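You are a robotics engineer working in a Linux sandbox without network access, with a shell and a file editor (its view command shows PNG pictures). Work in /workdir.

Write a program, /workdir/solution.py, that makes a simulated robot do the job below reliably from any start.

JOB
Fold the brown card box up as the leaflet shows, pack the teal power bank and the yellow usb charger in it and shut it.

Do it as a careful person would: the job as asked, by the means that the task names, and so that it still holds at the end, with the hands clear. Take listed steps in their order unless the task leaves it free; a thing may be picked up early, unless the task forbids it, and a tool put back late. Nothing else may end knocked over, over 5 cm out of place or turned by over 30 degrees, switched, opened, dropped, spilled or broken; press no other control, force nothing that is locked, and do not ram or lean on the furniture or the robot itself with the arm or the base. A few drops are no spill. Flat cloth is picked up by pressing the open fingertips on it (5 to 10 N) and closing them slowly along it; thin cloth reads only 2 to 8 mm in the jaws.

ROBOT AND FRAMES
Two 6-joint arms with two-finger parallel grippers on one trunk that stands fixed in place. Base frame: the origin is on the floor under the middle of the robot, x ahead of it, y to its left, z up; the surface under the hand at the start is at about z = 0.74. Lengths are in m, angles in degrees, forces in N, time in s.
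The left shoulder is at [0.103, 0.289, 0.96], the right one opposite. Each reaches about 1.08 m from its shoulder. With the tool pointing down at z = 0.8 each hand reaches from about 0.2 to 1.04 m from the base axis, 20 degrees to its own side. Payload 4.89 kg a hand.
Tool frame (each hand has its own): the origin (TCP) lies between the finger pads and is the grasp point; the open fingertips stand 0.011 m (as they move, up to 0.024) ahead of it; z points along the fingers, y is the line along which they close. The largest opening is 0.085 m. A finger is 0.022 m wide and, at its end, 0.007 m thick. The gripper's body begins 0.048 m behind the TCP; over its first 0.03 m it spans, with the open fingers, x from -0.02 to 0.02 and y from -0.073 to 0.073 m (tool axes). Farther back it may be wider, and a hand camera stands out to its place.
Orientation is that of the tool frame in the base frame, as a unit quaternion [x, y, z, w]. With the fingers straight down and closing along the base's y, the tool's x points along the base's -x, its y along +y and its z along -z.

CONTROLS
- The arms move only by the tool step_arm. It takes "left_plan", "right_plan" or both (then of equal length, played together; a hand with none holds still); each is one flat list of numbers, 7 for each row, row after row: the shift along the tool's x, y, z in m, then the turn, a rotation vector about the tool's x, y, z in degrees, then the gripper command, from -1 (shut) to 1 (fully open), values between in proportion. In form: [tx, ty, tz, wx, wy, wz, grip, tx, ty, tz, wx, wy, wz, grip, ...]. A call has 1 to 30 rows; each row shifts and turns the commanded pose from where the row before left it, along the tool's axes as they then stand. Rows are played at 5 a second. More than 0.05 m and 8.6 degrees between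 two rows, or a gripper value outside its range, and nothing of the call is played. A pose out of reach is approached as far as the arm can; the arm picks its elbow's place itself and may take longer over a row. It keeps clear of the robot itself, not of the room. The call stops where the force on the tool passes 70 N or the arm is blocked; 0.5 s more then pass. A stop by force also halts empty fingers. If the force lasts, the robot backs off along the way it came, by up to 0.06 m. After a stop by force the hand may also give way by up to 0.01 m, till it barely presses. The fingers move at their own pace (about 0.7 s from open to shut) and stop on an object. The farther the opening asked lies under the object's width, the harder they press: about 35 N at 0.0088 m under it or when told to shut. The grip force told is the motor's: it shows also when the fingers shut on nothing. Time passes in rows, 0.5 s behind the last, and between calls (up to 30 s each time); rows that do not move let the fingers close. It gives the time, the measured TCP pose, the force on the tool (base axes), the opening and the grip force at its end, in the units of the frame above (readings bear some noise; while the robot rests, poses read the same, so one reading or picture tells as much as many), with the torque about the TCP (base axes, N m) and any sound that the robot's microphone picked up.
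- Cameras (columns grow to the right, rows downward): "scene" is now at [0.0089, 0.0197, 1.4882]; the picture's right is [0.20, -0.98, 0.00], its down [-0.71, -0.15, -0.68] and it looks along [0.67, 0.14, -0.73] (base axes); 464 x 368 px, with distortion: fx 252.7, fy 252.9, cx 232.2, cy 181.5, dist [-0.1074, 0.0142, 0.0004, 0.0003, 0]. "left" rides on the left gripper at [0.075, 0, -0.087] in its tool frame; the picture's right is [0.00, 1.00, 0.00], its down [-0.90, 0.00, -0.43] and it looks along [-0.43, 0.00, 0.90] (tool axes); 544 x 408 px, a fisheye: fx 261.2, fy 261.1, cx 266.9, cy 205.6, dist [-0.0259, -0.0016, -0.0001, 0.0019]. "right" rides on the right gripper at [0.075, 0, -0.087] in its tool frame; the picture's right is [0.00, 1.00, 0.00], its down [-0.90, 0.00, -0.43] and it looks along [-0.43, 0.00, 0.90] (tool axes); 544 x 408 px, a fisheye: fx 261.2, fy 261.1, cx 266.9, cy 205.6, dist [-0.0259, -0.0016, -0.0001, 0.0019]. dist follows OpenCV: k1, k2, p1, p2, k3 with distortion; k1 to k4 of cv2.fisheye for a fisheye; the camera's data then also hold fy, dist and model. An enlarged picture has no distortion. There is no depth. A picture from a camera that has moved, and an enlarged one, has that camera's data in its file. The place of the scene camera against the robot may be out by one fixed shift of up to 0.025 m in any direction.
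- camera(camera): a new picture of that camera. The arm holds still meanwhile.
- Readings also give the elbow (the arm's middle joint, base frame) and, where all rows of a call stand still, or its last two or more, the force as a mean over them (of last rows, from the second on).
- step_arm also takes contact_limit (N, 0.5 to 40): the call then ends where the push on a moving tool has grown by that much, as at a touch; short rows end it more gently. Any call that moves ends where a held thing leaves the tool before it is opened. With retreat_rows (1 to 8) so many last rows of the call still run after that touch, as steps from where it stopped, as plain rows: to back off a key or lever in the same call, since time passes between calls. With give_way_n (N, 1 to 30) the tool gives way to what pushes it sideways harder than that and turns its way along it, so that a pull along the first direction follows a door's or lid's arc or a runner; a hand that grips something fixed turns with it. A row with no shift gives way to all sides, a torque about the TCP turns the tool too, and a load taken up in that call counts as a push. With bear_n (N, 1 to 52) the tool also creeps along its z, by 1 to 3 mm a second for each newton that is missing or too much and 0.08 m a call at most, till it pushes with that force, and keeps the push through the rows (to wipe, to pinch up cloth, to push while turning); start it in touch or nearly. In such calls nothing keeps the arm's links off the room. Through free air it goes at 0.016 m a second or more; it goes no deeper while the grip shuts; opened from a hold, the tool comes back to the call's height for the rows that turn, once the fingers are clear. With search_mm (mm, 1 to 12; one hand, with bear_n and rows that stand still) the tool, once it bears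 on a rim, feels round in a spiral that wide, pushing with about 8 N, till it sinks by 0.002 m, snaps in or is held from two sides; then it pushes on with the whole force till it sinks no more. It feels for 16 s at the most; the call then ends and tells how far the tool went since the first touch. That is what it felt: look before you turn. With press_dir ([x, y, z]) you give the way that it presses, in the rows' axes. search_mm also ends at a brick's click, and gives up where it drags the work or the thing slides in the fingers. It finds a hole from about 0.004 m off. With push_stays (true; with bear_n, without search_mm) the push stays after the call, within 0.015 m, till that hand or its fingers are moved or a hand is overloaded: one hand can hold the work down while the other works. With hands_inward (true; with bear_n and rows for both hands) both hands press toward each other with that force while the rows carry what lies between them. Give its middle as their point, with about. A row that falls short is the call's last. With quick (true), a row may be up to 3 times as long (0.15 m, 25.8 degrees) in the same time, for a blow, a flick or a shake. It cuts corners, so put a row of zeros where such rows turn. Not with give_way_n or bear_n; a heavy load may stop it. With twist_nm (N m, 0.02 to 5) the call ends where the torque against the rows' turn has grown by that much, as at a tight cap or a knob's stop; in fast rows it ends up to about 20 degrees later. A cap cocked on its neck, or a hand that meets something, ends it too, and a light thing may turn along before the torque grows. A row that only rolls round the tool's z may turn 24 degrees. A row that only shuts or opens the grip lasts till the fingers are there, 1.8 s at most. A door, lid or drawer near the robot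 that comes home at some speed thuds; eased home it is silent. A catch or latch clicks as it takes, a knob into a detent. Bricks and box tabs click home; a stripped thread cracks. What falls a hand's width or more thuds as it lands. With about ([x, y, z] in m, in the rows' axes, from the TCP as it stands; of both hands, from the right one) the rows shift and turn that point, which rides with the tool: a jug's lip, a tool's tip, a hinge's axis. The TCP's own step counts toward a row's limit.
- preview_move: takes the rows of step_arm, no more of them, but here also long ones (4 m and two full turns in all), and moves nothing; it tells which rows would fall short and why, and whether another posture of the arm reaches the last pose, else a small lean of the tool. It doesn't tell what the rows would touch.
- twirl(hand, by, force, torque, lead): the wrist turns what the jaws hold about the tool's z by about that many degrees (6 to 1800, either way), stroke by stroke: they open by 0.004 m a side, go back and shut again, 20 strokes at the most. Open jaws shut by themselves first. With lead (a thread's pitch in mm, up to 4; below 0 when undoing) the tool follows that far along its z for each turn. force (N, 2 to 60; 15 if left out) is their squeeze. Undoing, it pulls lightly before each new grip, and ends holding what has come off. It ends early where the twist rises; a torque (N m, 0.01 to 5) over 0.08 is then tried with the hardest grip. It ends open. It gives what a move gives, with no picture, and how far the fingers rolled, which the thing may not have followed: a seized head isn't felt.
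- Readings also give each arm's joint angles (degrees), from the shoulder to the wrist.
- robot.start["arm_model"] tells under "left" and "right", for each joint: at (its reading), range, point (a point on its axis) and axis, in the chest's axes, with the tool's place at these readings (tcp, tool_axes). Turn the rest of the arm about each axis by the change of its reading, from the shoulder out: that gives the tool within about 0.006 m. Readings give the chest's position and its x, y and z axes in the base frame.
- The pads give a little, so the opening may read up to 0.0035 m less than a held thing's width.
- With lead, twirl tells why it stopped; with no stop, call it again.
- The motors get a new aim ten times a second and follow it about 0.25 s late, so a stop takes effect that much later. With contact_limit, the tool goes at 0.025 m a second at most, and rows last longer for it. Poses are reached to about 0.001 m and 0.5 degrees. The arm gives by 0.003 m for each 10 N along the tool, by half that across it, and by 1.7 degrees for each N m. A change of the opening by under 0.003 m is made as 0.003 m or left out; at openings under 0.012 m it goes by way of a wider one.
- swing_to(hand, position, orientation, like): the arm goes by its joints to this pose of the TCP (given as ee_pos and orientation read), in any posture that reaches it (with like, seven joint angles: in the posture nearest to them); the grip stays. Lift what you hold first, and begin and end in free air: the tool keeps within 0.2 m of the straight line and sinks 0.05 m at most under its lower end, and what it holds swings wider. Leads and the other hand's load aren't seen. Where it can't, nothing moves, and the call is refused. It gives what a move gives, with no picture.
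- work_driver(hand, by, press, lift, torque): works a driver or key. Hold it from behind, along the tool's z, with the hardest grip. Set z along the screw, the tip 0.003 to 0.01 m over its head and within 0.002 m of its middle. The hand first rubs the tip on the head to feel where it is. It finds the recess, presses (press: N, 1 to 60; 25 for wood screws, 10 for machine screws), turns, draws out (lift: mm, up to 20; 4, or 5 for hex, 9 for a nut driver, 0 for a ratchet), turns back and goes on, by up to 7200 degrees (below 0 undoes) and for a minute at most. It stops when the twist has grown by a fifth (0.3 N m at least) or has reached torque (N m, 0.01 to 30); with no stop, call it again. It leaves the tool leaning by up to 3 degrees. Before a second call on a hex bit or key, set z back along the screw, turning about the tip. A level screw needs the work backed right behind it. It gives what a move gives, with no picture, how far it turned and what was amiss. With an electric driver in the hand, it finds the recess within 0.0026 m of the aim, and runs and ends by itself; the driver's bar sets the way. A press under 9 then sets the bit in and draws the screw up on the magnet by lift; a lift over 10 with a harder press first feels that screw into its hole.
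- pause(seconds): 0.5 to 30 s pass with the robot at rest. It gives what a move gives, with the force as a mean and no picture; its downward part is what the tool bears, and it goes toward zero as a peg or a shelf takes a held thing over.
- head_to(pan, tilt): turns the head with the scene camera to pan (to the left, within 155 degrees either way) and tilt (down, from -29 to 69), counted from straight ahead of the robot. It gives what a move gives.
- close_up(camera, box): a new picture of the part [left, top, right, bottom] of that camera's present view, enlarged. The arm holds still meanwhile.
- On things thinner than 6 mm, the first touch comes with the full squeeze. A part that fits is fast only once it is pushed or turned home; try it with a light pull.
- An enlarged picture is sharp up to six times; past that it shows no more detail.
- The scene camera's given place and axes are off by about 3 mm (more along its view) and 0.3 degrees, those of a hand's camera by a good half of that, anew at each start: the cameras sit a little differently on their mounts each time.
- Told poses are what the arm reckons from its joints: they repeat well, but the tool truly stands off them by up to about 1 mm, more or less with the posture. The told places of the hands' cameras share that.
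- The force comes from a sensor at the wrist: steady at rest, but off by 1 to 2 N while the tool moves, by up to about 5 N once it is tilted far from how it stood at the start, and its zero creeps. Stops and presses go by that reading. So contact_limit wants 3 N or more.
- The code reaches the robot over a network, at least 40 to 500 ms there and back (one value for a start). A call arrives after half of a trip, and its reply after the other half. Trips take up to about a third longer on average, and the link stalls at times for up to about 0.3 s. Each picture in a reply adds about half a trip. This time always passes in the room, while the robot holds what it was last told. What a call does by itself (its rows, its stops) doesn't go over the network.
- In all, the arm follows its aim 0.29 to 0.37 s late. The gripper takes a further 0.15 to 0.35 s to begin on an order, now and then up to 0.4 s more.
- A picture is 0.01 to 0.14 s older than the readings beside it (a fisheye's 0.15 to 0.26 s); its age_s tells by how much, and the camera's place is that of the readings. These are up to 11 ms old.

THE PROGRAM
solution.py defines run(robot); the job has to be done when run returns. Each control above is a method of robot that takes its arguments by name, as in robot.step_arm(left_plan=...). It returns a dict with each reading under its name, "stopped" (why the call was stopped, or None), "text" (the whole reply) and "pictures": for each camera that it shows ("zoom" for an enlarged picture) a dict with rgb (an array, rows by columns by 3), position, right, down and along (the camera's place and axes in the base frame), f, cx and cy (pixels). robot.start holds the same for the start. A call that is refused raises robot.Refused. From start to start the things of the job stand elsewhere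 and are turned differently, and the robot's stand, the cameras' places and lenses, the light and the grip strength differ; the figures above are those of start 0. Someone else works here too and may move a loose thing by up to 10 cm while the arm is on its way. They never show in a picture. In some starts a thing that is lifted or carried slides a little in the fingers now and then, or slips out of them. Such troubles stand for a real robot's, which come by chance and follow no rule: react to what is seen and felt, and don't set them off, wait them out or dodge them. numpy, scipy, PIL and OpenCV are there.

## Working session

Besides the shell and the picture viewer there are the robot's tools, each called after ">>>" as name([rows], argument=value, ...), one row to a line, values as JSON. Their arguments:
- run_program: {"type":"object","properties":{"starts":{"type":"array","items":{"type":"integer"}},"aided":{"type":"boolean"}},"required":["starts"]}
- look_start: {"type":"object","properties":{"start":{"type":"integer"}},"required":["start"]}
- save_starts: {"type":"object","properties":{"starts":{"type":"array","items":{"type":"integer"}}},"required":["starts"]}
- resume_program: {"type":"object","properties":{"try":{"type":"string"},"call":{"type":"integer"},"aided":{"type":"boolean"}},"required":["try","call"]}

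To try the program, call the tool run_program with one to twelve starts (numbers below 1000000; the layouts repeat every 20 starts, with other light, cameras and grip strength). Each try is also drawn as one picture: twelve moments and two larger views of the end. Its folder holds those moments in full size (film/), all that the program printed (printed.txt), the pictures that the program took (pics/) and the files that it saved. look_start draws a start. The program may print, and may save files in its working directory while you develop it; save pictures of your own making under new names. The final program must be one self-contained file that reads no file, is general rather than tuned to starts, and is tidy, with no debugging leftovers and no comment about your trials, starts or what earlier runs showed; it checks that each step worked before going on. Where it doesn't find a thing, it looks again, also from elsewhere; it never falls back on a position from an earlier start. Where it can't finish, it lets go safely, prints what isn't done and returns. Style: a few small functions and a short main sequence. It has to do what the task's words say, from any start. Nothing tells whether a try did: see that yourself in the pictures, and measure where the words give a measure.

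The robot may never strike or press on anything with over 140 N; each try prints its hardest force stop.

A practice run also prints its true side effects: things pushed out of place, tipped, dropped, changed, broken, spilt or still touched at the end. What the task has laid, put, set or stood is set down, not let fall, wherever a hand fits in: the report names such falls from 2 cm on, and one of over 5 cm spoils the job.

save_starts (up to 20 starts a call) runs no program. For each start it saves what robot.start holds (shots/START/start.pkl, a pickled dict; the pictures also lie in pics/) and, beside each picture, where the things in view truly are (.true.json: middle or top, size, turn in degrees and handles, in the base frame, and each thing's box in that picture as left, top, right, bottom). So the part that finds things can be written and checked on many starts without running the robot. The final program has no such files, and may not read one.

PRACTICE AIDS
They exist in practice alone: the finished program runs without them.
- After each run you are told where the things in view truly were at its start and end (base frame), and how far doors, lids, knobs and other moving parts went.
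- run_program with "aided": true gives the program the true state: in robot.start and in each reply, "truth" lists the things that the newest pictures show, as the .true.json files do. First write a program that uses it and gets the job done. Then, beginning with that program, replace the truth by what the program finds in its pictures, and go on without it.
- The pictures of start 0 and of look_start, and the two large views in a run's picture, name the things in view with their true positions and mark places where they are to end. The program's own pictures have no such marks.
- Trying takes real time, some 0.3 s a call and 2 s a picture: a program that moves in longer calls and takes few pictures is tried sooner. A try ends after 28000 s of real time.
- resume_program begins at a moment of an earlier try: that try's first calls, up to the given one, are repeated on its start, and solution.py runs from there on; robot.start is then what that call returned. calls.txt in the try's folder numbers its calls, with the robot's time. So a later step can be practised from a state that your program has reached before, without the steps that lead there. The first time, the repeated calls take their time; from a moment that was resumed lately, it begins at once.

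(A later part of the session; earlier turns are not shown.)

```bash
cd /workdir; head -c 29000 src/c_job.py
```

```text
# Places for the box along the table's edge: how far behind the edge its middle line lies, and which
# point of that line faces the robot. Each keeps the working wrist clear of the shoulders.
FOR_SIDES, FOR_FRONT, FOR_EARS, FOR_WINGS = (117, 25), (42, -162), (104, 60), (104, 155)
FOR_FLAP, FOR_BACK, FOR_PACKING = (42, 266), (42, 232), (115, 50)
WORK_AREA = mirrored((450, -50), (450, 185), (230, 290), (60, 405))  # y, and depth behind the edge


class Job:
    """What is known of the table and the box, and the ways to look at them."""

    def __init__(self, robot):
        self.robot, self.arms = robot, Arms(robot)
        self.fix = np.zeros(4)   # shift and turn that put the scene camera where it truly is
        self.edge = np.zeros(2)  # x of the table's near edge at y = 0, and its slope
        self.box, self.folds, self.loose = None, {}, list(ITEMS)

    def overview(self):
        return View(self.arms.picture("scene"), (self.edge[0] + 270 if self.box else 650, 0), 640, 2.5, self.fix)

    def close_view(self, centre, half=245):
        """The scene camera's enlarged picture of a square of the table."""
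        corners = centre + np.array([(x * 0.75, y, 0) for x in (-half, half) for y in (-half, half)])
        columns, rows = project(self.scene, corners - np.array(self.scene["position"]) * 1000 - self.fix[:3])
        height, width = self.scene["rgb"].shape[:2]
        box = np.clip([columns.min(), rows.min(), columns.max(), rows.max()], 0, [width, height] * 2)
        picture = self.robot.close_up(camera="scene", box=[int(n) for n in box])["pictures"]["zoom"]
        return View(picture, centre, half + 45, 0.7, self.fix)

    def match(self, view, starts, folds=None, steps=(12, 12, 4)):
        """The box's likeliest pose in a picture, and how well it agrees."""
        values, solids = view.card_map(self.edge[0]), card_solids(folds or self.folds)
        found = view.fit(values, solids, starts, steps)
        return Box(*found), view.agreement(values, placed(solids, *found))

    def search_box(self):
        """Find the box anywhere on the table."""
        view = self.overview()
        patch = view.blob(view.card_map(0), 15000)
        require(patch is not None, "the box is not in view")
        starts = [np.r_[patch[:2] - 40 * heading(patch[2] + turn)[:2], patch[2] + turn - 90]
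                  for turn in range(0, 360, 45)]
        self.box = self.match(view, starts)[0]

    def locate(self):
        """Bring the box's pose up to date; tell how far it was from where it was taken to be."""
        before = self.box
        for look in range(4):
            if look >= 2:
                self.arms.rest(*[hand for hand in HANDS if self.arms.width(hand) < 1])
                self.search_box()
            expected = self.box
            self.box, agreement = self.match(self.close_view(expected.at(0, 50)), [expected.pose])
            if agreement > 0.85 and self.box.offset(expected) < 30:
                return self.box.offset(before)
        raise Setback("the box does not look as it should")

    def measure(self, view, *names):
        """Measure the angles of these creases in a picture."""
        values, folds, angles = view.card_map(self.edge[0]), dict(self.folds), np.arange(-6.0, 125, 2)
        for _ in range(2):
            box, agreement = self.match(view, [self.box.pose], folds, (3, 3, 1))
            for name in names:
                scores = np.array([view.score(values, placed(card_solids({**folds, name: angle}), *box.pose))
                                   for angle in angles])
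                likely = angles[scores > scores.max() - 12]
                folds[name] = likely[np.argmin(abs(likely - folds[name]))]
        require(agreement > 0.85, "the box does not look as it should")
        self.folds = folds
        return [folds[name] for name in names]

    def inspect(self, hand, v, *names):
        """Measure creases from above, where whatever leans outward shows against the table."""
        point = self.box.at(0, v)
        self.arms.rest(*[other for other in HANDS if other != hand and self.arms.width(other) < 1])
        return self.measure(View(self.arms.picture_from(hand, point, 300), self.box.at(0, 50), 290, 0.7), *names)

    def station(self, place, near):
        """The box's pose at one of its places, with that side toward the robot."""
        yaw = (180 if near > 0 else 0) - np.degrees(self.edge[1])
        return Box(*(np.array([self.edge[0] + place[0], 0]) - place[1] * heading(yaw + 90)[:2]), yaw)


def survey(job):
    """Find the blank and the table's edge, and tie the scene camera to the hands' cameras."""
    arms = job.arms
    job.robot.head_to(pan=0, tilt=52)
    arms.rest(*HANDS)
    job.scene, job.box, job.fix[:] = arms.picture("scene"), None, 0
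    marks = []
    for hand in HANDS:
        y = 330 * OUTWARD[hand]
        x = View(job.scene, (400, y), 330, 2.5).fit_edge(400)
        picture = arms.picture_from(hand, np.array([x + 45, y, TABLE]), 260)
        marks.append(View(picture, (x, y), 300, 0.7).fit_edge(x))
    job.edge = np.array([np.mean(marks), (marks[0] - marks[1]) / 660])
    arms.rest(*HANDS)
    job.search_box()
    job.locate()
    middle, seen = job.box.at(0, 50), []
    hand = HANDS[int(middle[1] < 0)]
    for bearing in (-20, 160):
        view = View(arms.picture_from(hand, middle, 360, bearing), middle, 290, 0.7)
        seen.append(view.fit_blank(view.card_map(job.edge[0]), job.box.pose)[:3])
    arms.rest(hand)
    require(Box(*seen[0]).offset(Box(*seen[1])) < 14 and job.locate() < 7, "the blank moved while I looked")
    true = np.mean(seen, axis=0)
    view = job.close_view(middle)
    *told, rise = view.fit_blank(view.card_map(job.edge[0]), job.box.pose)
    turn = wrap(true[2] - told[2])
    eye = np.r_[true[:2], 0] + spin(UP * turn) @ (view.eye - np.r_[told[:2], -rise])
    job.fix, job.box = np.r_[eye - view.eye, turn], Box(*true)


# ---------------------------------------------------------------- the two items

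def spot_item(job, item):
    """Roughly where an item lies, from the head or else from a hand that looks over the table."""
    view = job.overview()
    patch = view.blob(view.item_map(item), 500)
    for y in (400, -400, 130, -130):
        if patch is None:
            job.arms.rest(*HANDS)
            point = np.array([job.edge[0] + 200, y, TABLE])
            view = View(job.arms.picture_from(HANDS[int(y < 0)], point, 380, clear=200), point, 380, 1.5)
            patch = view.blob(view.item_map(item), 500)
    require(patch is not None, f"the {item.name} is not in view")
    return view.fit(view.item_map(item), item_solids(item.size), [patch], (6, 6, 15))


def view_item(job, hand, item, z=TABLE):
    """An item's x, y and yaw as the hand's camera sees it near the fingers, or None."""
    view = View(job.arms.picture(hand), job.arms.aim[hand], 170, 0.7)
    values = view.item_map(item)
    patch = view.blob(values, 400)
    if patch is None:
        return None
    start = view.eye[:2] + (patch[:2] - view.eye[:2]) * (view.eye[2] - z - item.size[2]) / (view.eye[2] - TABLE)
    return view.fit(values, item_solids(item.size), [[*start, patch[2] + turn] for turn in (0, 90)], (5, 5, 10), z)


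def along(hand, direction, prefer=20):
    """Of the two camera bearings along a line, the one nearer to `prefer`."""
    return min((bearing_of(hand, direction * s) for s in (1, -1)), key=lambda bearing: abs(bearing - prefer))


def pick(job, item, found, clear):
    """Take an item by its long sides and lift it a little; tell which hand has it."""
    arms, hand, width = job.arms, HANDS[int(found[1] < 0)], item.size[1]
    for look in range(5):
        bearing = along(hand, heading(found[2]), arms.aim[hand][5] if look else 20)
        hover = pose(hand, np.array([*found[:2], TABLE + 62]), UPRIGHT, bearing, width + 24)
        arms.travel({hand: hover}, 62 if look else clear)
        aimed, found = found, view_item(job, hand, item)
        require(found is not None, f"the {item.name} is no longer there")
        if np.linalg.norm(found[:2] - aimed[:2]) < 8 and abs(sin(found[2] - aimed[2])) < 0.15:
            break
    grasp = pose(hand, np.array([*found[:2], TABLE + 4]), UPRIGHT, along(hand, heading(found[2]), bearing), hover[6])
    arms.go(hand, changed(grasp, height=55))
    arms.go(hand, grasp, step=5, limit=12)
    require(arms.aim[hand][2] < TABLE + 16, f"the fingers came down on the {item.name}")
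    arms.go(hand, arms.here(hand, opening=width + 6))
    if arms.set_jaws(hand, width - 10) < width - 5:  # it lies on its side
        arms.set_jaws(hand, item.size[2] - 10)
    arms.go(hand, arms.here(hand, height=20), step=6, carrying=True)
    require(holds(arms, hand), f"the {item.name} is not in the fingers")
    return hand


def holds(arms, hand):
    return arms.width(hand) > arms.aim[hand][6] + 4


def set_down(job, hand, floor):
    """Lower the held item till it bears, and let go. It is kept if it meets something on the way."""
    arms = job.arms
    require(holds(arms, hand), "it slipped out of the fingers")
    if not arms.go(hand, arms.here(hand, height=floor + 12), step=5, limit=7, carrying=True):
        arms.go(hand, arms.here(hand, height=floor + 3), step=2, limit=6, carrying=True)
    if arms.aim[hand][2] > TABLE + floor + 24:
        return False
    arms.set_jaws(hand, arms.width(hand) + 8)
    arms.go(hand, arms.here(hand, height=75), step=15)
    return True


def between(box, target, turn, share, edge):
    """A pose on the box's way to the target; a big turn swings wide of the robot's trunk."""
    middle = box.at(0, 50) + (target.at(0, 50) - box.at(0, 50)) * share
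    middle[0] += np.clip(abs(turn) / 180 * (300 - edge), 0, 30) * sin(180 * share)
    yaw = box.yaw + turn * share
    return Box(*(middle - 50 * heading(yaw + 90))[:2], yaw)


def make_room(job):
    """Set aside any item that lies where the box will be moved."""
    arms, target = job.arms, job.station(FOR_SIDES, job.box.near)
    way = [between(job.box, target, wrap(target.yaw - job.box.yaw), share, job.edge[0])
           for share in np.linspace(0, 1, 13 if not job.folds else 0)]
    shapes = [slab([(job.edge[0] + depth, y) for y, depth in WORK_AREA], 0) + TABLE * UP]
    shapes += [solid for box in way for solid in placed(card_solids({}), *box.pose)]
    view = job.overview()
    for item in job.loose:
        values, room = view.item_map(item), view.distance_from(view.cover(shapes) > 0)
        patch = view.blob(values, 500)
        if patch is None or room[view.cover(placed(item_solids(item.size), *patch)) > 0].min() > 12:
            continue
        bare = (view.table_map() > 0.5) | (view.distance_from(values > 0) < 25) | ~view.lit
        free = (room > item.size[0] / 2 + 35) & (view.distance_from(~bare) > item.size[0] / 2 + 15)
        spots = view.points[free & (view.points[..., 0] < job.edge[0] + 330)][:, :2]
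        require(len(spots), f"there is no room to set the {item.name} aside")
        arms.rest(*HANDS)
        hand = pick(job, item, patch, 110)
        aside = arms.here(hand)
        aside[:2] = spots[np.argmin(np.linalg.norm(spots - aside[:2], axis=1))]
        arms.go(hand, aside, step=20, carrying=True)
        set_down(job, hand, 0)
        arms.rest(hand)
        view = job.overview()


def pack(job, item):
    """Bring an item low around the box's far side and lay it on the box's floor, clear of the walls."""
    arms = job.arms
    settle(job)
    hand = pick(job, item, spot_item(job, item), 190)
    grip = arms.aim[hand]

    def over(box, u, z):
        bearing = along(hand, box.U if item.across else box.V, (grip[5] + 20) / 2)
        return pose(hand, box.at(u, 0, z), UPRIGHT, bearing, grip[6])
    behind = over(job.box, -195, 20)
    if np.linalg.norm(grip[:2] - job.box.centre[:2]) > 215:
        arms.go(hand, np.r_[behind[0], grip[1], behind[2:]], behind, step=25, carrying=True)
    arms.go(hand, arms.here(hand, height=74), over(job.box, item.slot, 74), step=20, carrying=True)
    job.locate()
    arms.go(hand, over(job.box, item.slot, 74), carrying=True)
    if not set_down(job, hand, 3):
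        arms.go(hand, arms.here(hand, height=80), changed(behind, height=80), step=20, carrying=True)
        set_down(job, hand, 0)
        raise Setback(f"the {item.name} caught on something in the box")
    found = view_item(job, hand, item, TABLE + 3)
    arms.rest(hand, height=190)
    require(found is not None, f"the {item.name} is not in the box")
    corners = placed(item_solids(item.size), *found)[0] - job.box.centre
    require(abs(corners @ job.box.U).max() < 87 and abs(corners @ job.box.V).max() < 48,
            f"the {item.name} lies in the lid's way")
    job.loose.remove(item)


# ---------------------------------------------------------------- moving and holding the box

def come_to(job, goals_for, height=110):
    """Hover at poses on the box, look again from there, and follow it if it has been moved."""
    for look in range(4):
        job.arms.travel(goals_for(job.box), height)
        if job.locate() < 8:
            return job.box
    raise Setback("the box does not stay put")


def drag(job, target, turn):
    """Slide the flat blank under two pressed fingertips. They creep on it, so they aim past the target."""
    arms = job.arms

    def tips(box, z, turned=0):
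        return {hand: pose(hand, box.at(0, v, z), UPRIGHT, 45 + OUTWARD[hand] * (0.67 * turn - turned))
                for hand, v in ends.items()}
    ends = {target.front_hand: -105, target.lid_hand: 205}
    box = come_to(job, lambda box: tips(box, 30), 30 if arms.aim[HANDS[0]][2] < TABLE + 40 else 110)
    turn = wrap(target.yaw - box.yaw)
    arms.move({hand: [changed(tip, UP * 12)] for hand, tip in tips(box, -2).items()}, step=10)
    arms.move({hand: [tip] for hand, tip in tips(box, -2).items()}, step=4)
    way = [tips(between(box, target, turn, share, 300), -2, turn * share) for share in np.linspace(0, 1.35, 8)[1:]]
    arms.move({hand: [step[hand] for step in way] for hand in HANDS}, step=8)
    arms.move({hand: [arms.here(hand, height=30)] for hand in HANDS})


def take_side(job, hand, side, v, lean, bearing_for):
    """Pinch a standing side wall, which also sets it upright."""
    arms = job.arms

    def at(box, u, z, opening):
        return pose(hand, box.at(side * box.near * u, v, z), box.V * lean, bearing_for(box), opening)
    box = come_to(job, lambda box: {hand: at(box, 103, 62, 40)})
    arms.go(hand, at(box, 103, 58, 40))
    require(not arms.go(hand, at(box, 103, 17, 40), step=5, limit=15), "the fingers came down on the side wall")
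    arms.go(hand, at(box, 100, 17, 20), *[at(box, 96.5, 17, 0)] * 4)
    require(1.5 < arms.width(hand) < 7, "the side wall is not in the fingers")


def take_front(job, hand, bearing_for, lean=0):
    """Pinch the finished front wall."""
    arms = job.arms

    def at(box, z):
        return pose(hand, box.at(0, -60.6, z), -box.U * lean, bearing_for(box), 35)
    box = come_to(job, lambda box: {hand: at(box, 62)})
    arms.go(hand, at(box, 58))
    require(not arms.go(hand, at(box, 20), step=5, limit=15), "the fingers came down on the front wall")
    require(7 < arms.set_jaws(hand, 0) < 13, "the front wall is not in the fingers")


def slide(job, hand, target, turn=None):
    """Slide the box to the target by the wall that this hand holds."""
    box, grip, way = job.box, job.arms.aim[hand], []
    turn = wrap(target.yaw - box.yaw) if turn is None else turn + wrap(target.yaw - box.yaw - turn)
    for share in np.linspace(0, 1, int(abs(turn) / 6) + 3)[1:]:
        turned = spin(UP * turn * share)
        way.append(np.r_[between(box, target, turn, share, job.edge[0]).centre + turned @ (grip[:3] - box.centre),
                         turned[:2, :2] @ grip[3:5], grip[5] - OUTWARD[hand] * turn * share, grip[6]])
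    job.arms.go(hand, *way, step=15, carrying=True)
    job.box = target


def let_go(arms, hand):
    arms.set_jaws(hand, 38)
    arms.go(hand, arms.here(hand, height=110))


def carry(job, target, turn):
    """Take the box by a standing wall, slide it to the target and let go."""
    hand, box = job.box.front_hand, job.box
    by_front = job.folds.get("front") == 90
    line = (lambda box: box.U) if by_front else (lambda box: box.V)
    turns = (turn, turn - 360 * np.sign(turn)) if abs(turn) > 150 else (turn,)
    bearing, turn = min(((bearing_of(hand, line(box) * s), t) for s in (1, -1) for t in turns),
                        key=lambda c: max(abs(c[0] - 40), abs(c[0] - OUTWARD[hand] * c[1] - 45)))
    job.arms.rest(box.lid_hand)
    if by_front:
        take_front(job, hand, lambda box: along(hand, line(box), bearing), 12 if abs(turn) < 45 else 0)
    else:
        side = box.near if ("side", box.near) in job.folds else -box.near
        take_side(job, hand, side, 0, 0, lambda box: along(hand, line(box), bearing))
    slide(job, hand, target, turn)
    let_go(job.arms, hand)
    job.arms.rest(hand)


def is_at(box, target):
    return max(abs((box.at(0, v) - target.at(0, v))[0]) for v in (-30, 180)) < 4.5 and box.offset(target) < 14


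def bring(job, place, near):
    """Bring the box to one of its places at the table's edge."""
    target = job.station(place, near)
    for _ in range(9):
        job.locate()
        if is_at(job.box, target):
            return
        (carry if job.folds else drag)(job, target, wrap(target.yaw - job.box.yaw))
    raise Setback("the box does not come to the table's edge")


def settle(job):
    """Bring the open box back to its place for packing, if it has been moved far."""
    job.arms.rest(*HANDS, height=190)
    job.locate()
    if job.box.offset(job.station(FOR_PACKING, job.box.near)) > 20:
        bring(job, FOR_PACKING, job.box.near)


def hold(job, hand_of, u, v, lean=30):
    """Press the card down with one hand that leans out of the other's way."""
    def at(box, z):
        away = box.V * (1 if hand_of(box) == box.lid_hand else -1)
        return pose(hand_of(box), box.at(u, v, z), away * lean, away, edge=1)
    before = job.box
    box = come_to(job, lambda box: {hand_of(box): at(box, 60)})
    require(box.offset(before) < 8, "the box has been moved")
    hand = hand_of(box)
    job.arms.go(hand, at(box, 14), step=15)
    job.arms.go(hand, at(box, -4.5), step=4)
    require(job.arms.force(hand)[2] > 8, "the holding hand does not bear on the card")


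def front_hand(box):
    return box.front_hand


def lid_hand(box):
    return box.lid_hand


# ---------------------------------------------------------------- folding

def sweep(job, hand, crease, out, length, camera, profile, dwell, ease):
    """Lift an overhanging panel by its free edge and bend it about its crease.

    The profile's rows give the panel's angle, the hand's lean and how far the fingertips reach
    past the edge. `camera` is 1 to have the camera outside, -1 to have it over the box."""
    arms, (angles, leans, reaches) = job.arms, np.transpose(profile)

    def at(angle):
        lean, reach = np.interp(angle, angles, leans), np.interp(angle, angles, reaches)
        panel, behind = out * cos(angle) + UP * sin(angle), out * sin(angle) - UP * cos(angle)
        finger = out * sin(lean) + UP * cos(lean)
        tip = crease + length * panel + 1.5 * behind - reach * (finger if angle < 90 - lean else panel)
        return pose(hand, tip, out * lean, out * camera, edge=-camera)
    beside = changed(at(0), out * 7)
    above = changed(beside, (out * sin(leans[0]) + UP * cos(leans[0])) * (reaches[0] + 14))
    arms.travel({hand: changed(above, UP * 35)})
    arms.go(hand, above, step=12)
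    if arms.go(hand, beside, step=5, limit=12):
        arms.go(hand, above, step=10)
        raise Setback("the finger met something on its way under the card")
    arms.go(hand, *[at(angle) for angle in np.linspace(0, angles[-1], 28)], step=10)
    arms.wait(dwell)
    arms.go(hand, *[at(angle) for angle in np.linspace(angles[-1], ease, 8)], step=14)
    arms.go(hand, arms.here(hand, out * 20 + UP * 10))


def edge_lean(job):
    """How far a hand at the table's edge can lean toward the robot's trunk."""
    return np.interp(job.edge[0], (275, 335), (16, 25))


def fold_side(job, side):
    """Leaflet step 2."""
    bring(job, FOR_SIDES, side)
    hold(job, lid_hand, 0, 25, 35)
    box, lean = job.box, edge_lean(job)
    sweep(job, box.front_hand, box.at(96.5, -15, 1.5), box.U, 44.5, -1,
          [(0, lean, 22), (65, lean, 14), (100, 12, 11), (134, 10, 10)], 12, 62)
    job.folds["side", side] = 78
    angle, = job.inspect(box.front_hand, 0, ("side", side))
    if angle < 45:
        del job.folds["side", side]
    require(angle > 68, f"the side wall stands at {angle:.0f} degrees")


def fold_ear(job, name, side, top, dwell):
    """Swing an ear of a standing side wall inward with a shut hand."""
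    arms, box = job.arms, job.box
    hand, end = (box.front_hand, -1) if name == "front ear" else (box.lid_hand, 1)
    wall, across, out = job.folds["side", side], box.U * side * box.near, box.V * end
    up, inward = across * cos(wall) + UP * sin(wall), UP * cos(wall) - across * sin(wall)
    root = box.centre + across * 96.5 + out * 60.7 + UP * 1.5 + up * 13
    lean = across * (90 - wall)
    axes = attitude(hand, lean, bearing_of(hand, out))

    def at(angle):
        behind = out * sin(angle) - inward * cos(angle)
        clear = 1.5 + abs(axes.T @ behind)[:2] @ (12, 12.5)
        return pose(hand, root + 33 * (out * cos(angle) + inward * sin(angle)) + clear * behind, lean, out)
    arms.travel({hand: changed(at(-25), up * 50)})
    require(not arms.go(hand, at(-25), step=5, limit=15), "the finger came down on an ear")
    arms.go(hand, *[at(angle) for angle in np.linspace(-15, top, 24)], step=10)
    arms.wait(dwell)
    arms.go(hand, *[at(angle) for angle in np.linspace(top, 72, 8)], step=10)
    arms.go(hand, arms.here(hand, up * 50))
    job.folds[name, side] = 0.64 * (top - 14)


def fold_front_ears(job):
    """Leaflet step 3."""
    bring(job, FOR_SIDES, job.box.near)
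    hold(job, lid_hand, 0, 45, 28)
    ears = [("front ear", side) for side in (job.box.near, -job.box.near)]
    for ear in ears:
        if job.folds.get(ear, 0) < 70:
            fold_ear(job, *ear, 148, 8)
    require(min(job.inspect(job.box.front_hand, -40, *ears)) >= 70, "a front ear still stands out")


def jaws(job, outer, inner, opening=None):
    """The front hand with its two pads at these points, given as (inward from the front crease, up)."""
    box, span, middle = job.box, np.subtract(inner, outer), np.add(inner, outer) / 2
    lean = -box.V * np.degrees(np.arctan2(span[1], span[0]))
    return pose(box.front_hand, box.at(0, middle[0] - 64.1, middle[1]), lean, box.U,
                np.hypot(*span) if opening is None else opening)


def hold_far_side(job):
    """The lid hand keeps the far side wall upright, and with it the box in place."""
    hand, far = job.box.lid_hand, -job.box.near
    if job.arms.width(hand) < 1:
        take_side(job, hand, far, 20, 25, lambda box: bearing_of(hand, box.V))
        job.folds["side", far] = 88
        slide_held(job, hand, FOR_FRONT)


def raise_front(job):
    """Leaflet step 4."""
    arms, near, hand = job.arms, job.box.near, job.box.front_hand
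    if job.folds["side", near] < 80:
        take_side(job, hand, near, 0, 0, lambda box: bearing_of(hand, -box.V))
        let_go(arms, hand)
        job.folds["side", near] = 80
    arms.rest(hand)
    hold_far_side(job)
    box = job.box
    sweep(job, hand, box.at(70, -64.1, 1.5), -box.V, 95.5, 1,
          [(0, 35, 14), (30, 35, 20), (80, 15, 30), (92, 15, 30)], 5, 35)
    arms.rest(hand)
    job.folds["front"] = 48
    angle, = job.measure(job.close_view(box.at(0, 50)), "front")
    require(angle > 30, f"the front wall stands at {angle:.0f} degrees")


def slide_held(job, hand, place):
    """Slide the held box to one of its places, and keep it down on the table there."""
    target = job.station(place, job.box.near)
    for _ in range(4):
        slide(job, hand, target)
        require(job.arms.width(hand) > 1.5, "the wall slipped out of the fingers")
        job.locate()
        if is_at(job.box, target):
            job.arms.go(hand, job.arms.here(hand, -3.5 * UP), step=2)
            return
    raise Setback("the box does not follow the hand")


def crease_top(job):
    """Push the front wall upright and bend the inner wall over it with a shut hand."""
    arms, box = job.arms, job.box
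    hand = box.front_hand

    def at(v, z):
        return pose(hand, box.at(0, v - 64.1, z), -box.V * 15, box.U)

    def arc(angle):
        return at(39 * sin(angle) - 6 * cos(angle), 43 + 39 * cos(angle) + 6 * sin(angle))
    arms.travel({hand: at(-85, 55)})
    arms.go(hand, at(-45, 72), *map(arc, np.linspace(-5, 96, 14)), step=6)
    arms.wait(8)
    arms.go(hand, *map(arc, (85, 70, 50)), at(-30, 80), at(-60, 80), step=10)


def pinch_home(job):
    """Pinch the inner wall against the front wall, rocking the jaws to lift its tabs over the floor."""
    arms, hand = job.arms, job.box.front_hand

    def pinch(lean, gap, opening):
        require(gap > 6, "the front wall is not between the fingers")
        return jaws(job, (-2, 12), (gap * cos(lean) - 2, 12 + gap * sin(lean)), opening)
    for _ in range(4):
        gap = min(arms.width(hand), 24)
        arms.go(hand, *[pinch(-10, gap + 4, gap + 4)] * 2, *[pinch(-10, gap, 0)] * 4, turn=4)
        for lean in (-5, -1):
            arms.go(hand, *[pinch(lean, arms.width(hand) - 1, 0)] * 2, turn=2)
        if arms.width(hand) < 11:
            return
    raise Setback("the inner wall does not come down")


def press_tabs(job):
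    """Drag the pinched inner wall down into its slots, then press on the wall's top."""
    arms, box, hand = job.arms, job.box, job.box.front_hand
    pinched = arms.aim[hand]
    arms.go(hand, *[changed(pinched, -20 * UP)] * 4, step=2.5)
    arms.go(hand, changed(pinched, -2 * UP), step=4)
    arms.set_jaws(hand, 25)
    arms.go(hand, arms.here(hand, height=62))
    arms.go(hand, *[pose(hand, box.at(0, -60.6, 60), UPRIGHT, box.U)] * 3, arms.here(hand, height=53, opening=0))
    arms.go(hand, pose(hand, box.at(0, -60.6, 37.5), UPRIGHT, box.U), step=2.5)
    arms.go(hand, arms.here(hand, height=70))


def roll_front(job):
    """Leaflet step 5: roll the inner wall down between open jaws, and click its tabs home."""
    arms, hand, clicks = job.arms, job.box.front_hand, job.arms.clicks
    hold_far_side(job)
    if "top" not in job.folds:
        crease_top(job)
    job.folds.update({"front": 52, "top": 50, "inner": 55})
    arms.travel({hand: jaws(job, (-75, 30), (-42, 63))}, 80)
    for outer, inner in (((-25, 30), (8, 63)), ((-3, 28), (36, 62)), ((-3, 16), (40, 48)), ((-3, 14), (41, 38)),
                         ((-3, 12), (38, 29)), ((-2, 12), (32, 22)), ((-2, 12), (26, 15))):
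        arms.go(hand, *[jaws(job, outer, inner)] * 2, step=4, turn=4)
    pinch_home(job)
    press_tabs(job)
    require(arms.clicks > clicks, "the tabs did not click home")
    job.folds.update({"front": 90, "top": 85, "inner": 95})
    job.folds.update({(name, side): 90 for name in ("side", "front ear") for side in (1, -1)})
    let_go(arms, job.box.lid_hand)


def fold_back_ears(job):
    """Leaflet step 6."""
    arms, hand = job.arms, job.box.front_hand
    take_front(job, hand, lambda box: along(hand, box.U))
    slide_held(job, hand, FOR_EARS)
    ears = [("back ear", side) for side in (job.box.near, -job.box.near)]
    for ear in ears:
        if job.folds.get(ear, 0) < 80:
            fold_ear(job, *ear, 163, 10)
    let_go(arms, hand)
    arms.set_jaws(hand, 0)
    require(min(job.inspect(job.box.lid_hand, 50, *ears)) >= 80, "a back ear still stands out")


def fold_wing(job, side):
    """Leaflet step 7, one of the lid's wings."""
    bring(job, FOR_WINGS, side)
    hold(job, front_hand, 0, 150, 28)
    box, lean = job.box, edge_lean(job)
    sweep(job, box.lid_hand, box.at(92, 184, 1.5), box.U, 36, -1,
          [(0, lean, 20), (50, lean, 14), (100, 12, 9), (120, 8, 7), (156, 3, 7)], 12, 75)
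    job.folds["wing", side] = 92
    angle, = job.inspect(box.lid_hand, 170, ("wing", side))
    require(angle > 85, f"the lid's wing stands at {angle:.0f} degrees")


def fold_flap(job):
    """Leaflet step 7, the lid's flap. It is left springy: pressing on the front wall, it holds the lid shut."""
    bring(job, FOR_FLAP, job.box.near)
    hold(job, front_hand, -10, 160, 28)
    box = job.box
    sweep(job, box.lid_hand, box.at(67, 227.1, 1.5), box.V, 36.5, 1,
          [(0, 35, 14), (50, 35, 12), (100, 12, 9), (121, 9, 7)], 5, 55)
    job.arms.rest(*HANDS)
    job.folds["flap"] = 68
    angle, = job.measure(job.close_view(box.at(0, 50)), "flap")
    require(angle > 55, f"the lid's flap stands at {angle:.0f} degrees")


def raise_back(job):
    """Leaflet step 8."""
    arms, holder = job.arms, job.box.front_hand
    take_front(job, holder, lambda box: along(holder, box.U), 12)
    slide_he
```

```bash
cd /workdir; tail -c +29001 src/c_job.py; cat src/z_dev.py
```

```text
ld(job, holder, FOR_BACK)
    box = job.box
    sweep(job, box.lid_hand, box.at(70, 64.1, 1.5), box.V, 164.5, 1,
          [(0, 35, 14), (30, 35, 22), (80, 20, 25), (95, 20, 25)], 8, 36)
    job.folds["back"] = 46
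    arms.rest(box.lid_hand, height=190)
    slide(job, holder, job.station(FOR_PACKING, box.near))
    let_go(arms, holder)
    arms.rest(holder)
    angle, = job.measure(job.close_view(job.box.at(0, 50)), "back")
    require(angle > 30, f"the back wall stands at {angle:.0f} degrees")


# ---------------------------------------------------------------- shutting

def swing_lid(job):
    """One hand holds the front wall down; the other pushes the back wall up and the lid half over."""
    arms, bent = job.arms, job.folds["lid"]
    holder, hand = job.box.front_hand, job.box.lid_hand
    box = come_to(job, lambda box: {holder: pose(holder, box.at(0, -56.5, 62), -box.V * 45, box.U)})
    arms.go(holder, pose(holder, box.at(0, -56.5, 43), -box.V * 45, box.U), step=4)
    require(arms.force(holder)[2] > 5, "the holding hand does not bear on the front wall")

    def at(back, lid, lean):
        reach = np.interp(lid, (25, 58), (80, 42)) if bent < 25 else np.interp(lid, (bent, 58), (22, 42))
        v, z = (45 * heading(back) + reach * heading(back + lid) + 6.5 * heading(back + lid - 90))[:2]
        return pose(hand, box.at(0, 64.1 + v, z - 2), box.V * lean, box.U)
    arms.travel({hand: pose(hand, box.at(0, 254, 90), box.V * 40, box.U)}, 200)
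    arms.go(hand, at(30, bent, 45), *[at(back, bent, 55 - back / 4.5) for back in np.linspace(36, 90, 9)], step=12)
    arms.go(hand, *[at(90, lid, 35 + lid / 6) for lid in np.linspace(bent, 58, 12)], step=8)


def tuck_flap(job):
    """Open jaws straddle the lid and its flap and fold the flap in; the other hand backs the box."""
    arms, box = job.arms, job.box
    hand, backer = box.front_hand, box.lid_hand

    def on(angle, reach, out):
        return np.array([out * cos(angle) - reach * sin(angle), reach * cos(angle) + out * sin(angle)])

    def on_lid(lid, reach=92, out=0.5):
        return np.array([128.2, 46.5]) + on(lid, reach, out)

    def push(lid, lean, opening):
        return jaws(job, on_lid(lid) - opening * heading(lean)[:2], on_lid(lid))

    def straddle(lid, flap, gap=0):
        return jaws(job, on_lid(lid, 118, 0) + on(lid + flap, 18, 1 + gap), on_lid(lid))
    arms.go(hand, arms.here(hand, UP * 15), arms.here(hand, UP * 25 - box.V * 70),
            arms.here(hand, -box.V * 70, height=150), push(35, 20, 74), push(48, 20, 74), step=20)
    arms.go(hand, push(62, 20, 74), step=6)
    behind = [pose(backer, box.at(0, v, z), box.V * 15, box.U) for v, z in ((90, 45), (80, 34), (72.5, 34))]
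    arms.go(backer, arms.here(backer, box.V * 60 + UP * 15), *behind[:2], step=15)
    arms.go(backer, behind[2], step=3)
    arms.go(hand, push(67, -8, 74), step=4, turn=4)
    for point in (straddle(66, 75, 10), straddle(66, 87), straddle(67, 100), straddle(69, 107),
                  straddle(73, 108), straddle(77, 105), straddle(80, 100)):
        arms.go(hand, point, point, step=4, turn=4)
        require(arms.width(hand) < point[6] + 10, "the flap does not fold in")
    opening = arms.aim[hand][6] + 4
    arms.go(hand, push(80, 0, opening), push(84, -10, opening), step=4, turn=4)
    arms.go(hand, push(89, -12, opening), step=2, limit=20)
    arms.wait(6)
    arms.go(hand, push(80, -12, opening), step=3)
    arms.go(hand, arms.here(hand, UP * 25, opening=70))


def press_lid(job):
    hand = job.box.front_hand
    box = come_to(job, lambda box: {hand: pose(hand, box.at(0, -35, 85), UPRIGHT, box.U)}, 130)
    job.arms.go(hand, pose(hand, box.at(0, -35, 47), UPRIGHT, box.U), step=3, limit=15)
    job.arms.wait(6)


def flap_is_in(job):
    """Look whether the lid is open, has sprung back half way, or is held down by its flap."""
    job.arms.rest(*HANDS, height=210)
    job.arms.wait(3)
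    view = job.close_view(job.box.at(0, 50))
    states = [{**job.folds, "back": back, "lid": lid, "flap": flap}
              for back, lid, flap in ((46, 0, 68), (51, 50, 65), (88, 90, 88))]
    job.folds = max(states, key=lambda folds: job.match(view, [job.box.pose], folds)[1])
    job.locate()
    return job.folds["back"] > 80


def lid_angle(job):
    require(flap_is_in(job), "the lid has sprung open")
    return job.measure(job.close_view(job.box.at(0, 50)), "lid")[0]


def shut(job):
    """Leaflet step 9."""
    if not flap_is_in(job):
        settle(job)
        swing_lid(job)
        tuck_flap(job)
    if lid_angle(job) < 88:
        press_lid(job)
        require(lid_angle(job) >= 88, "the lid stands ajar")


# ---------------------------------------------------------------- the job

def withdraw(job):
    """Let go of whatever is held, and take both hands clear."""
    arms = job.arms
    for hand in HANDS:
        with suppress(Setback):
            if 1 < arms.width(hand) and arms.aim[hand][6] < arms.width(hand):
                arms.set_jaws(hand, min(85, arms.width(hand) + 20))
            arms.go(hand, arms.here(hand, -25 * arms.tool[hand][1][:, 2]), step=10)
    for hand in HANDS:
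        with suppress(Setback):
            arms.rest(hand, height=200)


def attempt(job, step, *details):
    for tries_left in (2, 1, 0):
        try:
            return step(job, *details)
        except (Setback, job.robot.Refused) as problem:
            print(f"{step.__name__.replace('_', ' ')}: {problem}")
            withdraw(job)
            require(tries_left, f"it got no further than this step: {step.__name__.replace('_', ' ')}")


def fold_box(job):
    side = job.box.near
    for step, *details in ((fold_side, side), (fold_side, -side), (fold_front_ears,), (raise_front,), (roll_front,),
                           (fold_back_ears,), (fold_wing, -side), (fold_wing, side), (fold_flap,), (raise_back,)):
        if step is not roll_front:
            attempt(job, make_room)
        attempt(job, step, *details)


def run(robot):
    job = Job(robot)
    try:
        attempt(job, survey)
        fold_box(job)
        for item in ITEMS:
            attempt(job, pack, item)
        attempt(job, shut)
        print("The box is folded, packed and shut.")
    except Setback as problem:
        print(f"The box is not finished: {problem}.")


# ======== dev hooks (not part of the final program)
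import json, traceback
np.set_printoptions(precision=1, suppress=True, linewidth=200)
_print = print
def print(*a): open("log.txt", "a").write(" ".join(map(str, a)) + "\n")
D = dict(n=0, T={}, old={}, t=0, maxf=0)
def short(k): return "".join(w[0] for w in k.replace("brown card box ", "").split())
def true_pose():
    b = D["T"].get("brown card box")
    return None if b is None else np.r_[np.array(b["centre"][:2]) * 1000, b["yaw"]]
def changes():
    now = {short(k): t["now"] for k, t in D["T"].items() if "now" in t}
    ch = {k: v for k, v in now.items() if abs(v - D["old"].get(k, 0)) > 1.5}
    D["old"].update(ch)
    return " ".join(f"{k}={v:.0f}" for k, v in sorted(ch.items()))
class Spy:
    def __init__(s, robot): s.r = robot; s.Refused = robot.Refused; s.start = robot.start
    def __getattr__(s, name):
        def call(**k):
            r = getattr(s.r, name)(**k); D["n"] += 1
            D["t"] = r.get("time_s", D["t"])
            for t in r.get("truth") or []: D["T"][t["name"]] = t
            if name in ("camera", "close_up"):
                open("truth.jsonl", "a").write(json.dumps(dict(n=D["n"], call=name, k=k, T={short(n): {a: t.get(a) for a in ("centre", "yaw", "now", "tilt")} for n, t in D["T"].items()})) + "\n")
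            extra = [l[:150] for l in r["text"].split("\n") if l and not l.startswith(("time_s", "left_", "right_", "left joints", "right joints", "chest", "head pan", "stops so far"))] if name in ("step_arm", "pause") else []
            if extra: print(f"   [{D['n']}]", *extra)
            F = [np.linalg.norm(r[h + "_wrist_force"]) for h in HANDS if h + "_wrist_force" in r]
            c = changes() if VERBOSE or name == "pause" else ""
            open("full.txt", "a").write(f"[{D['n']}] {name} {true_pose()} " + " ".join(f"{short(k)}={t['now']:.0f}" for k, t in sorted(D['T'].items()) if abs(t.get('now', 0)) > 1) + " " + " ".join(f"{np.array(r[h+'_ee_pos'])*1000}{np.array(r[h+'_wrist_force'])}{r[h+'_grip_width']*1000:.1f}" for h in HANDS if h + "_ee_pos" in r) + "\n")
            if c: print(f"   [{D['n']}] {c}")
            if F and max(F) > 32: print(f"   [{D['n']}] force", *[f"{f:.0f}" for f in F])
            return r
        return call
VERBOSE = False
def spy(owner, name, after):
    f = getattr(owner, name) if owner else globals()[name]
    def g(*a, **k):
        r = f(*a, **k); after(r, *a); return r
    g.__name__ = name
    if owner: setattr(owner, name, g)
    else: globals()[name] = g
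def err(job):
    t = true_pose()
    if t is None: return job.box.pose
    e = job.box.pose - t; e[2] = wrap(e[2]); return e
spy(Job, "match", lambda r, *a: D.__setitem__("agree", r[1]))
def after_locate(r, job):
    e = err(job); D.setdefault("errs", []).append(e)
    if abs(e[:2]).max() > 2.2 or abs(e[2]) > 0.9 or D["agree"] < 0.93: print(f"   [{D['n']}] locate err {e} agree {D['agree']:.2f} moved {r:.0f}")
spy(Job, "locate", after_locate)
spy(Job, "measure", lambda r, job, view, *names: print(f"   [{D['n']}] measured", *zip(names, map(float, r)), changes()) or (D["agree"] < 0.93 and print(f"   [{D['n']}] low agreement in measure {D['agree']:.2f}")))
spy(None, "survey", lambda r, job: print("   edge", job.edge * (1, 1000), "fix", job.fix, "err", err(job)))
spy(None, "drag", lambda r, job, target, turn: print(f"   [{D['n']}] dragged", true_pose(), "for", target.pose))
def item_state(job, hand):
    return [(short(n), (np.array(t["centre"]) * 1000 - job.arms.aim[hand][:3]).round(), t["yaw"], t.get("tilt")) for n, t in D["T"].items() if "box" not in n and "leaf" not in n and np.linalg.norm(np.array(t["centre"]) * 1000 - job.arms.aim[hand][:3]) < 100]
_sd = set_down
def set_down(job, hand, floor):
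    print(f"   [{D['n']}] in hand", item_state(job, hand)); r = _sd(job, hand, floor); print(f"   [{D['n']}] set", r, item_state(job, hand)); return r
spy(None, "pick", lambda r, job, item, *a: print(f"   [{D['n']}] picked", item.name, job.arms.width(r)))
_attempt = attempt
def attempt(job, step, *details):
    if step.__name__ != "make_room": print(f"[{D['n']}] t={D['t']:.0f} {step.__name__}", *[getattr(d, "name", d) for d in details], "|", true_pose(), changes())
    open("state.jsonl", "a").write(json.dumps(dict(n=D["n"], step=step.__name__, fix=list(job.fix), edge=list(job.edge), box=None if job.box is None else list(job.box.pose), folds=[[k, float(v)] for k, v in job.folds.items()], loose=[i.name for i in job.loose], aim={h: list(job.arms.aim[h]) for h in HANDS}, clicks=job.arms.clicks)) + "\n")
    return _attempt(job, step, *details)
_run = run
def run(robot):
    _run(Spy(robot))
    print(f"[{D['n']}] t={D['t']:.0f} end", true_pose(), changes(), "| locate err mean", np.mean(D.get("errs", [[0]]), 0), "sd", np.std(D.get("errs", [[0]]), 0))
```

```bash
cd /workdir; ./mk; cat lg; cat fl; cat res.py; cat ex.py; nproc
```

```text
#!/bin/bash
# ./lg N -> only the unusual lines of the last N runs' logs, and the end state
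for r in $(ls runs | tail -$1); do echo "=== $r"; python3 - runs/$r <<'P'
import sys,re
step=""; meas=[]
for l in open(sys.argv[1]+"/log.txt",errors="ignore"):
    l=re.sub(r'out of reach, approached as far as the arm can|; the commanded pose.*','',l.rstrip())
    m=re.match(r'\[(\d+)\] t=\d+ (\w+)',l)
    if m and m.group(2)!="end": step=m.group(2); continue
    if " measured " in l: meas+=[v[:-2] for v in re.findall(r', (-?[\d.]+)\)(?!,)',l)]; continue
    if re.match(r'   \[\d+\] ([a-z]+=-?\d+ ?)+$',l) or re.search(r'in hand|picked|force on the tool changed|dragged|set True|heard: click, click$',l): continue
    if "locate err" in l and step=="survey" and " end " not in l: continue
    if re.search(r'\] force (\d+) (\d+)',l) and step=="roll_front" and max(map(int,l.split()[-2:]))<50: continue
    print(step[:10],l.strip()[:190])
print("measured",*meas)
t=open(sys.argv[1]+"/full.txt").read().strip().split("\n")[-1]; print("final",*re.findall(r'[a-z]+=-?\d+',t))
P
done
#!/bin/bash
# ./fl RUN FROM TO "keys" [L|R] -> chosen crease angles and one hand's readings per call
python3 - "$@" <<'P'
import sys,re
run,a,b,keys=sys.argv[1],int(sys.argv[2]),int(sys.argv[3]),sys.argv[4].split(); side=sys.argv[5] if len(sys.argv)>5 else "LR"
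for l in open(f'runs/{run}/full.txt'):
    n=int(l[1:l.index(']')])
    if a<=n<=b:
        ang=dict(re.findall(r' ([a-z]+)=(-?\d+)',l)); H=re.findall(r'\[[^\[\]]*\]\[[^\[\]]*\][\d.]+',l)
        box=re.search(r'\] (\w+) (\[[^\]]*\])',l)
        print(n,box.group(1)[:4],re.sub(r'\s+',' ',box.group(2)),' '.join(f"{k}={ang.get(k,0)}" for k in keys),*[re.sub(r'\s+',' ',h) for h,s in zip(H,"LR") if s in side])
P
"""python3 res.py RUN STEP [nth] [LAST_STEP] -> builds solution.py that goes on from that step of that run; prints the call to resume from"""
import sys,json,subprocess
run,step=sys.argv[1:3]; nth=int(sys.argv[3]) if len(sys.argv)>3 else 0; last=sys.argv[4] if len(sys.argv)>4 else None
S=[json.loads(l) for l in open(f'runs/{run}/state.jsonl')]
s=[x for x in S if x['step']==step][nth]
open('/tmp/x.py','w').write(f'''
STATE={s!r}; ROOM={'ROOM' in __import__('os').environ}
_init=Job.__init__
def init(job,robot):
    D["n"]=STATE["n"]; _init(job,robot); job.scene=job.arms.picture("scene")
    job.fix=np.array(STATE["fix"]); job.edge=np.array(STATE["edge"]); job.box=Box(*STATE["box"])
    job.folds={{(k if isinstance(k,str) else tuple(k)):v for k,v in STATE["folds"]}}; job.loose=[i for i in ITEMS if i.name in STATE["loose"]]
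    job.arms.clicks=STATE["clicks"]
    for h in HANDS: job.arms.adopt(h,STATE["aim"][h][6]); job.arms.aim[h][5]+=360*round((STATE["aim"][h][5]-job.arms.aim[h][5])/360)
Job.__init__=init
_att2=attempt; GO=dict(on=False,k=0,done=False)
def attempt(job,step,*d):
    if not GO["on"]:
        if step.__name__=={step!r} and GO["k"]=={nth} and ROOM: _att2(job,make_room)
        if step.__name__!={step!r}: return
        GO["k"]+=1
        if GO["k"]<={nth}: return
        GO["on"]=True
    if GO["done"] and step.__name__!={last!r}: return
    if step in (fold_side,fold_wing): d=(job.box.near if (step.__name__[5:],job.box.near) not in job.folds else -job.box.near,)
    _att2(job,step,*d)
    if step.__name__=={last!r}: GO["done"]=True
''')
subprocess.run(['./mk','/tmp/x.py']); print('resume',run,'call',s['n'])
"""python3 ex.py RUN STEP CALL FILE : solution that restores the state of that step and runs exp(job) of FILE (resume at CALL)"""
import sys,json,subprocess
run,step,call,f=sys.argv[1:5]
s=[x for x in map(json.loads,open(f'runs/{run}/state.jsonl')) if x['step']==step][0]
open('/tmp/x.py','w').write(f'''
STATE={s!r}
def S(job,tag,keys="fw wt iw lfe rfe ls rs"):
    now={{short(k):t["now"] for k,t in D["T"].items() if "now" in t}}; a=job.arms
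    print(tag,*[f"{{k}}={{now.get(k,0):.0f}}" for k in keys.split()],*[f"{{h[0]}}{{a.force(h)}}{{a.width(h):.1f}}" for h in HANDS],true_pose())
'''+open(f).read()+f'''
def run(robot):
    D["n"]={call}; job=Job(Spy(robot)); job.scene=job.arms.picture("scene")
    job.fix=np.array(STATE["fix"]); job.edge=np.array(STATE["edge"]); job.box=Box(*STATE["box"])
    job.folds={{(k if isinstance(k,str) else tuple(k)):v for k,v in STATE["folds"]}}; job.loose=[i for i in ITEMS if i.name in STATE["loose"]]
    for h in HANDS: job.arms.adopt(h,0 if job.arms.width(h)<14 else job.arms.width(h))
    try: exp(job)
    except Setback as e: print("setback",e)
''')
subprocess.run(['./mk','/tmp/x.py'])
2
```

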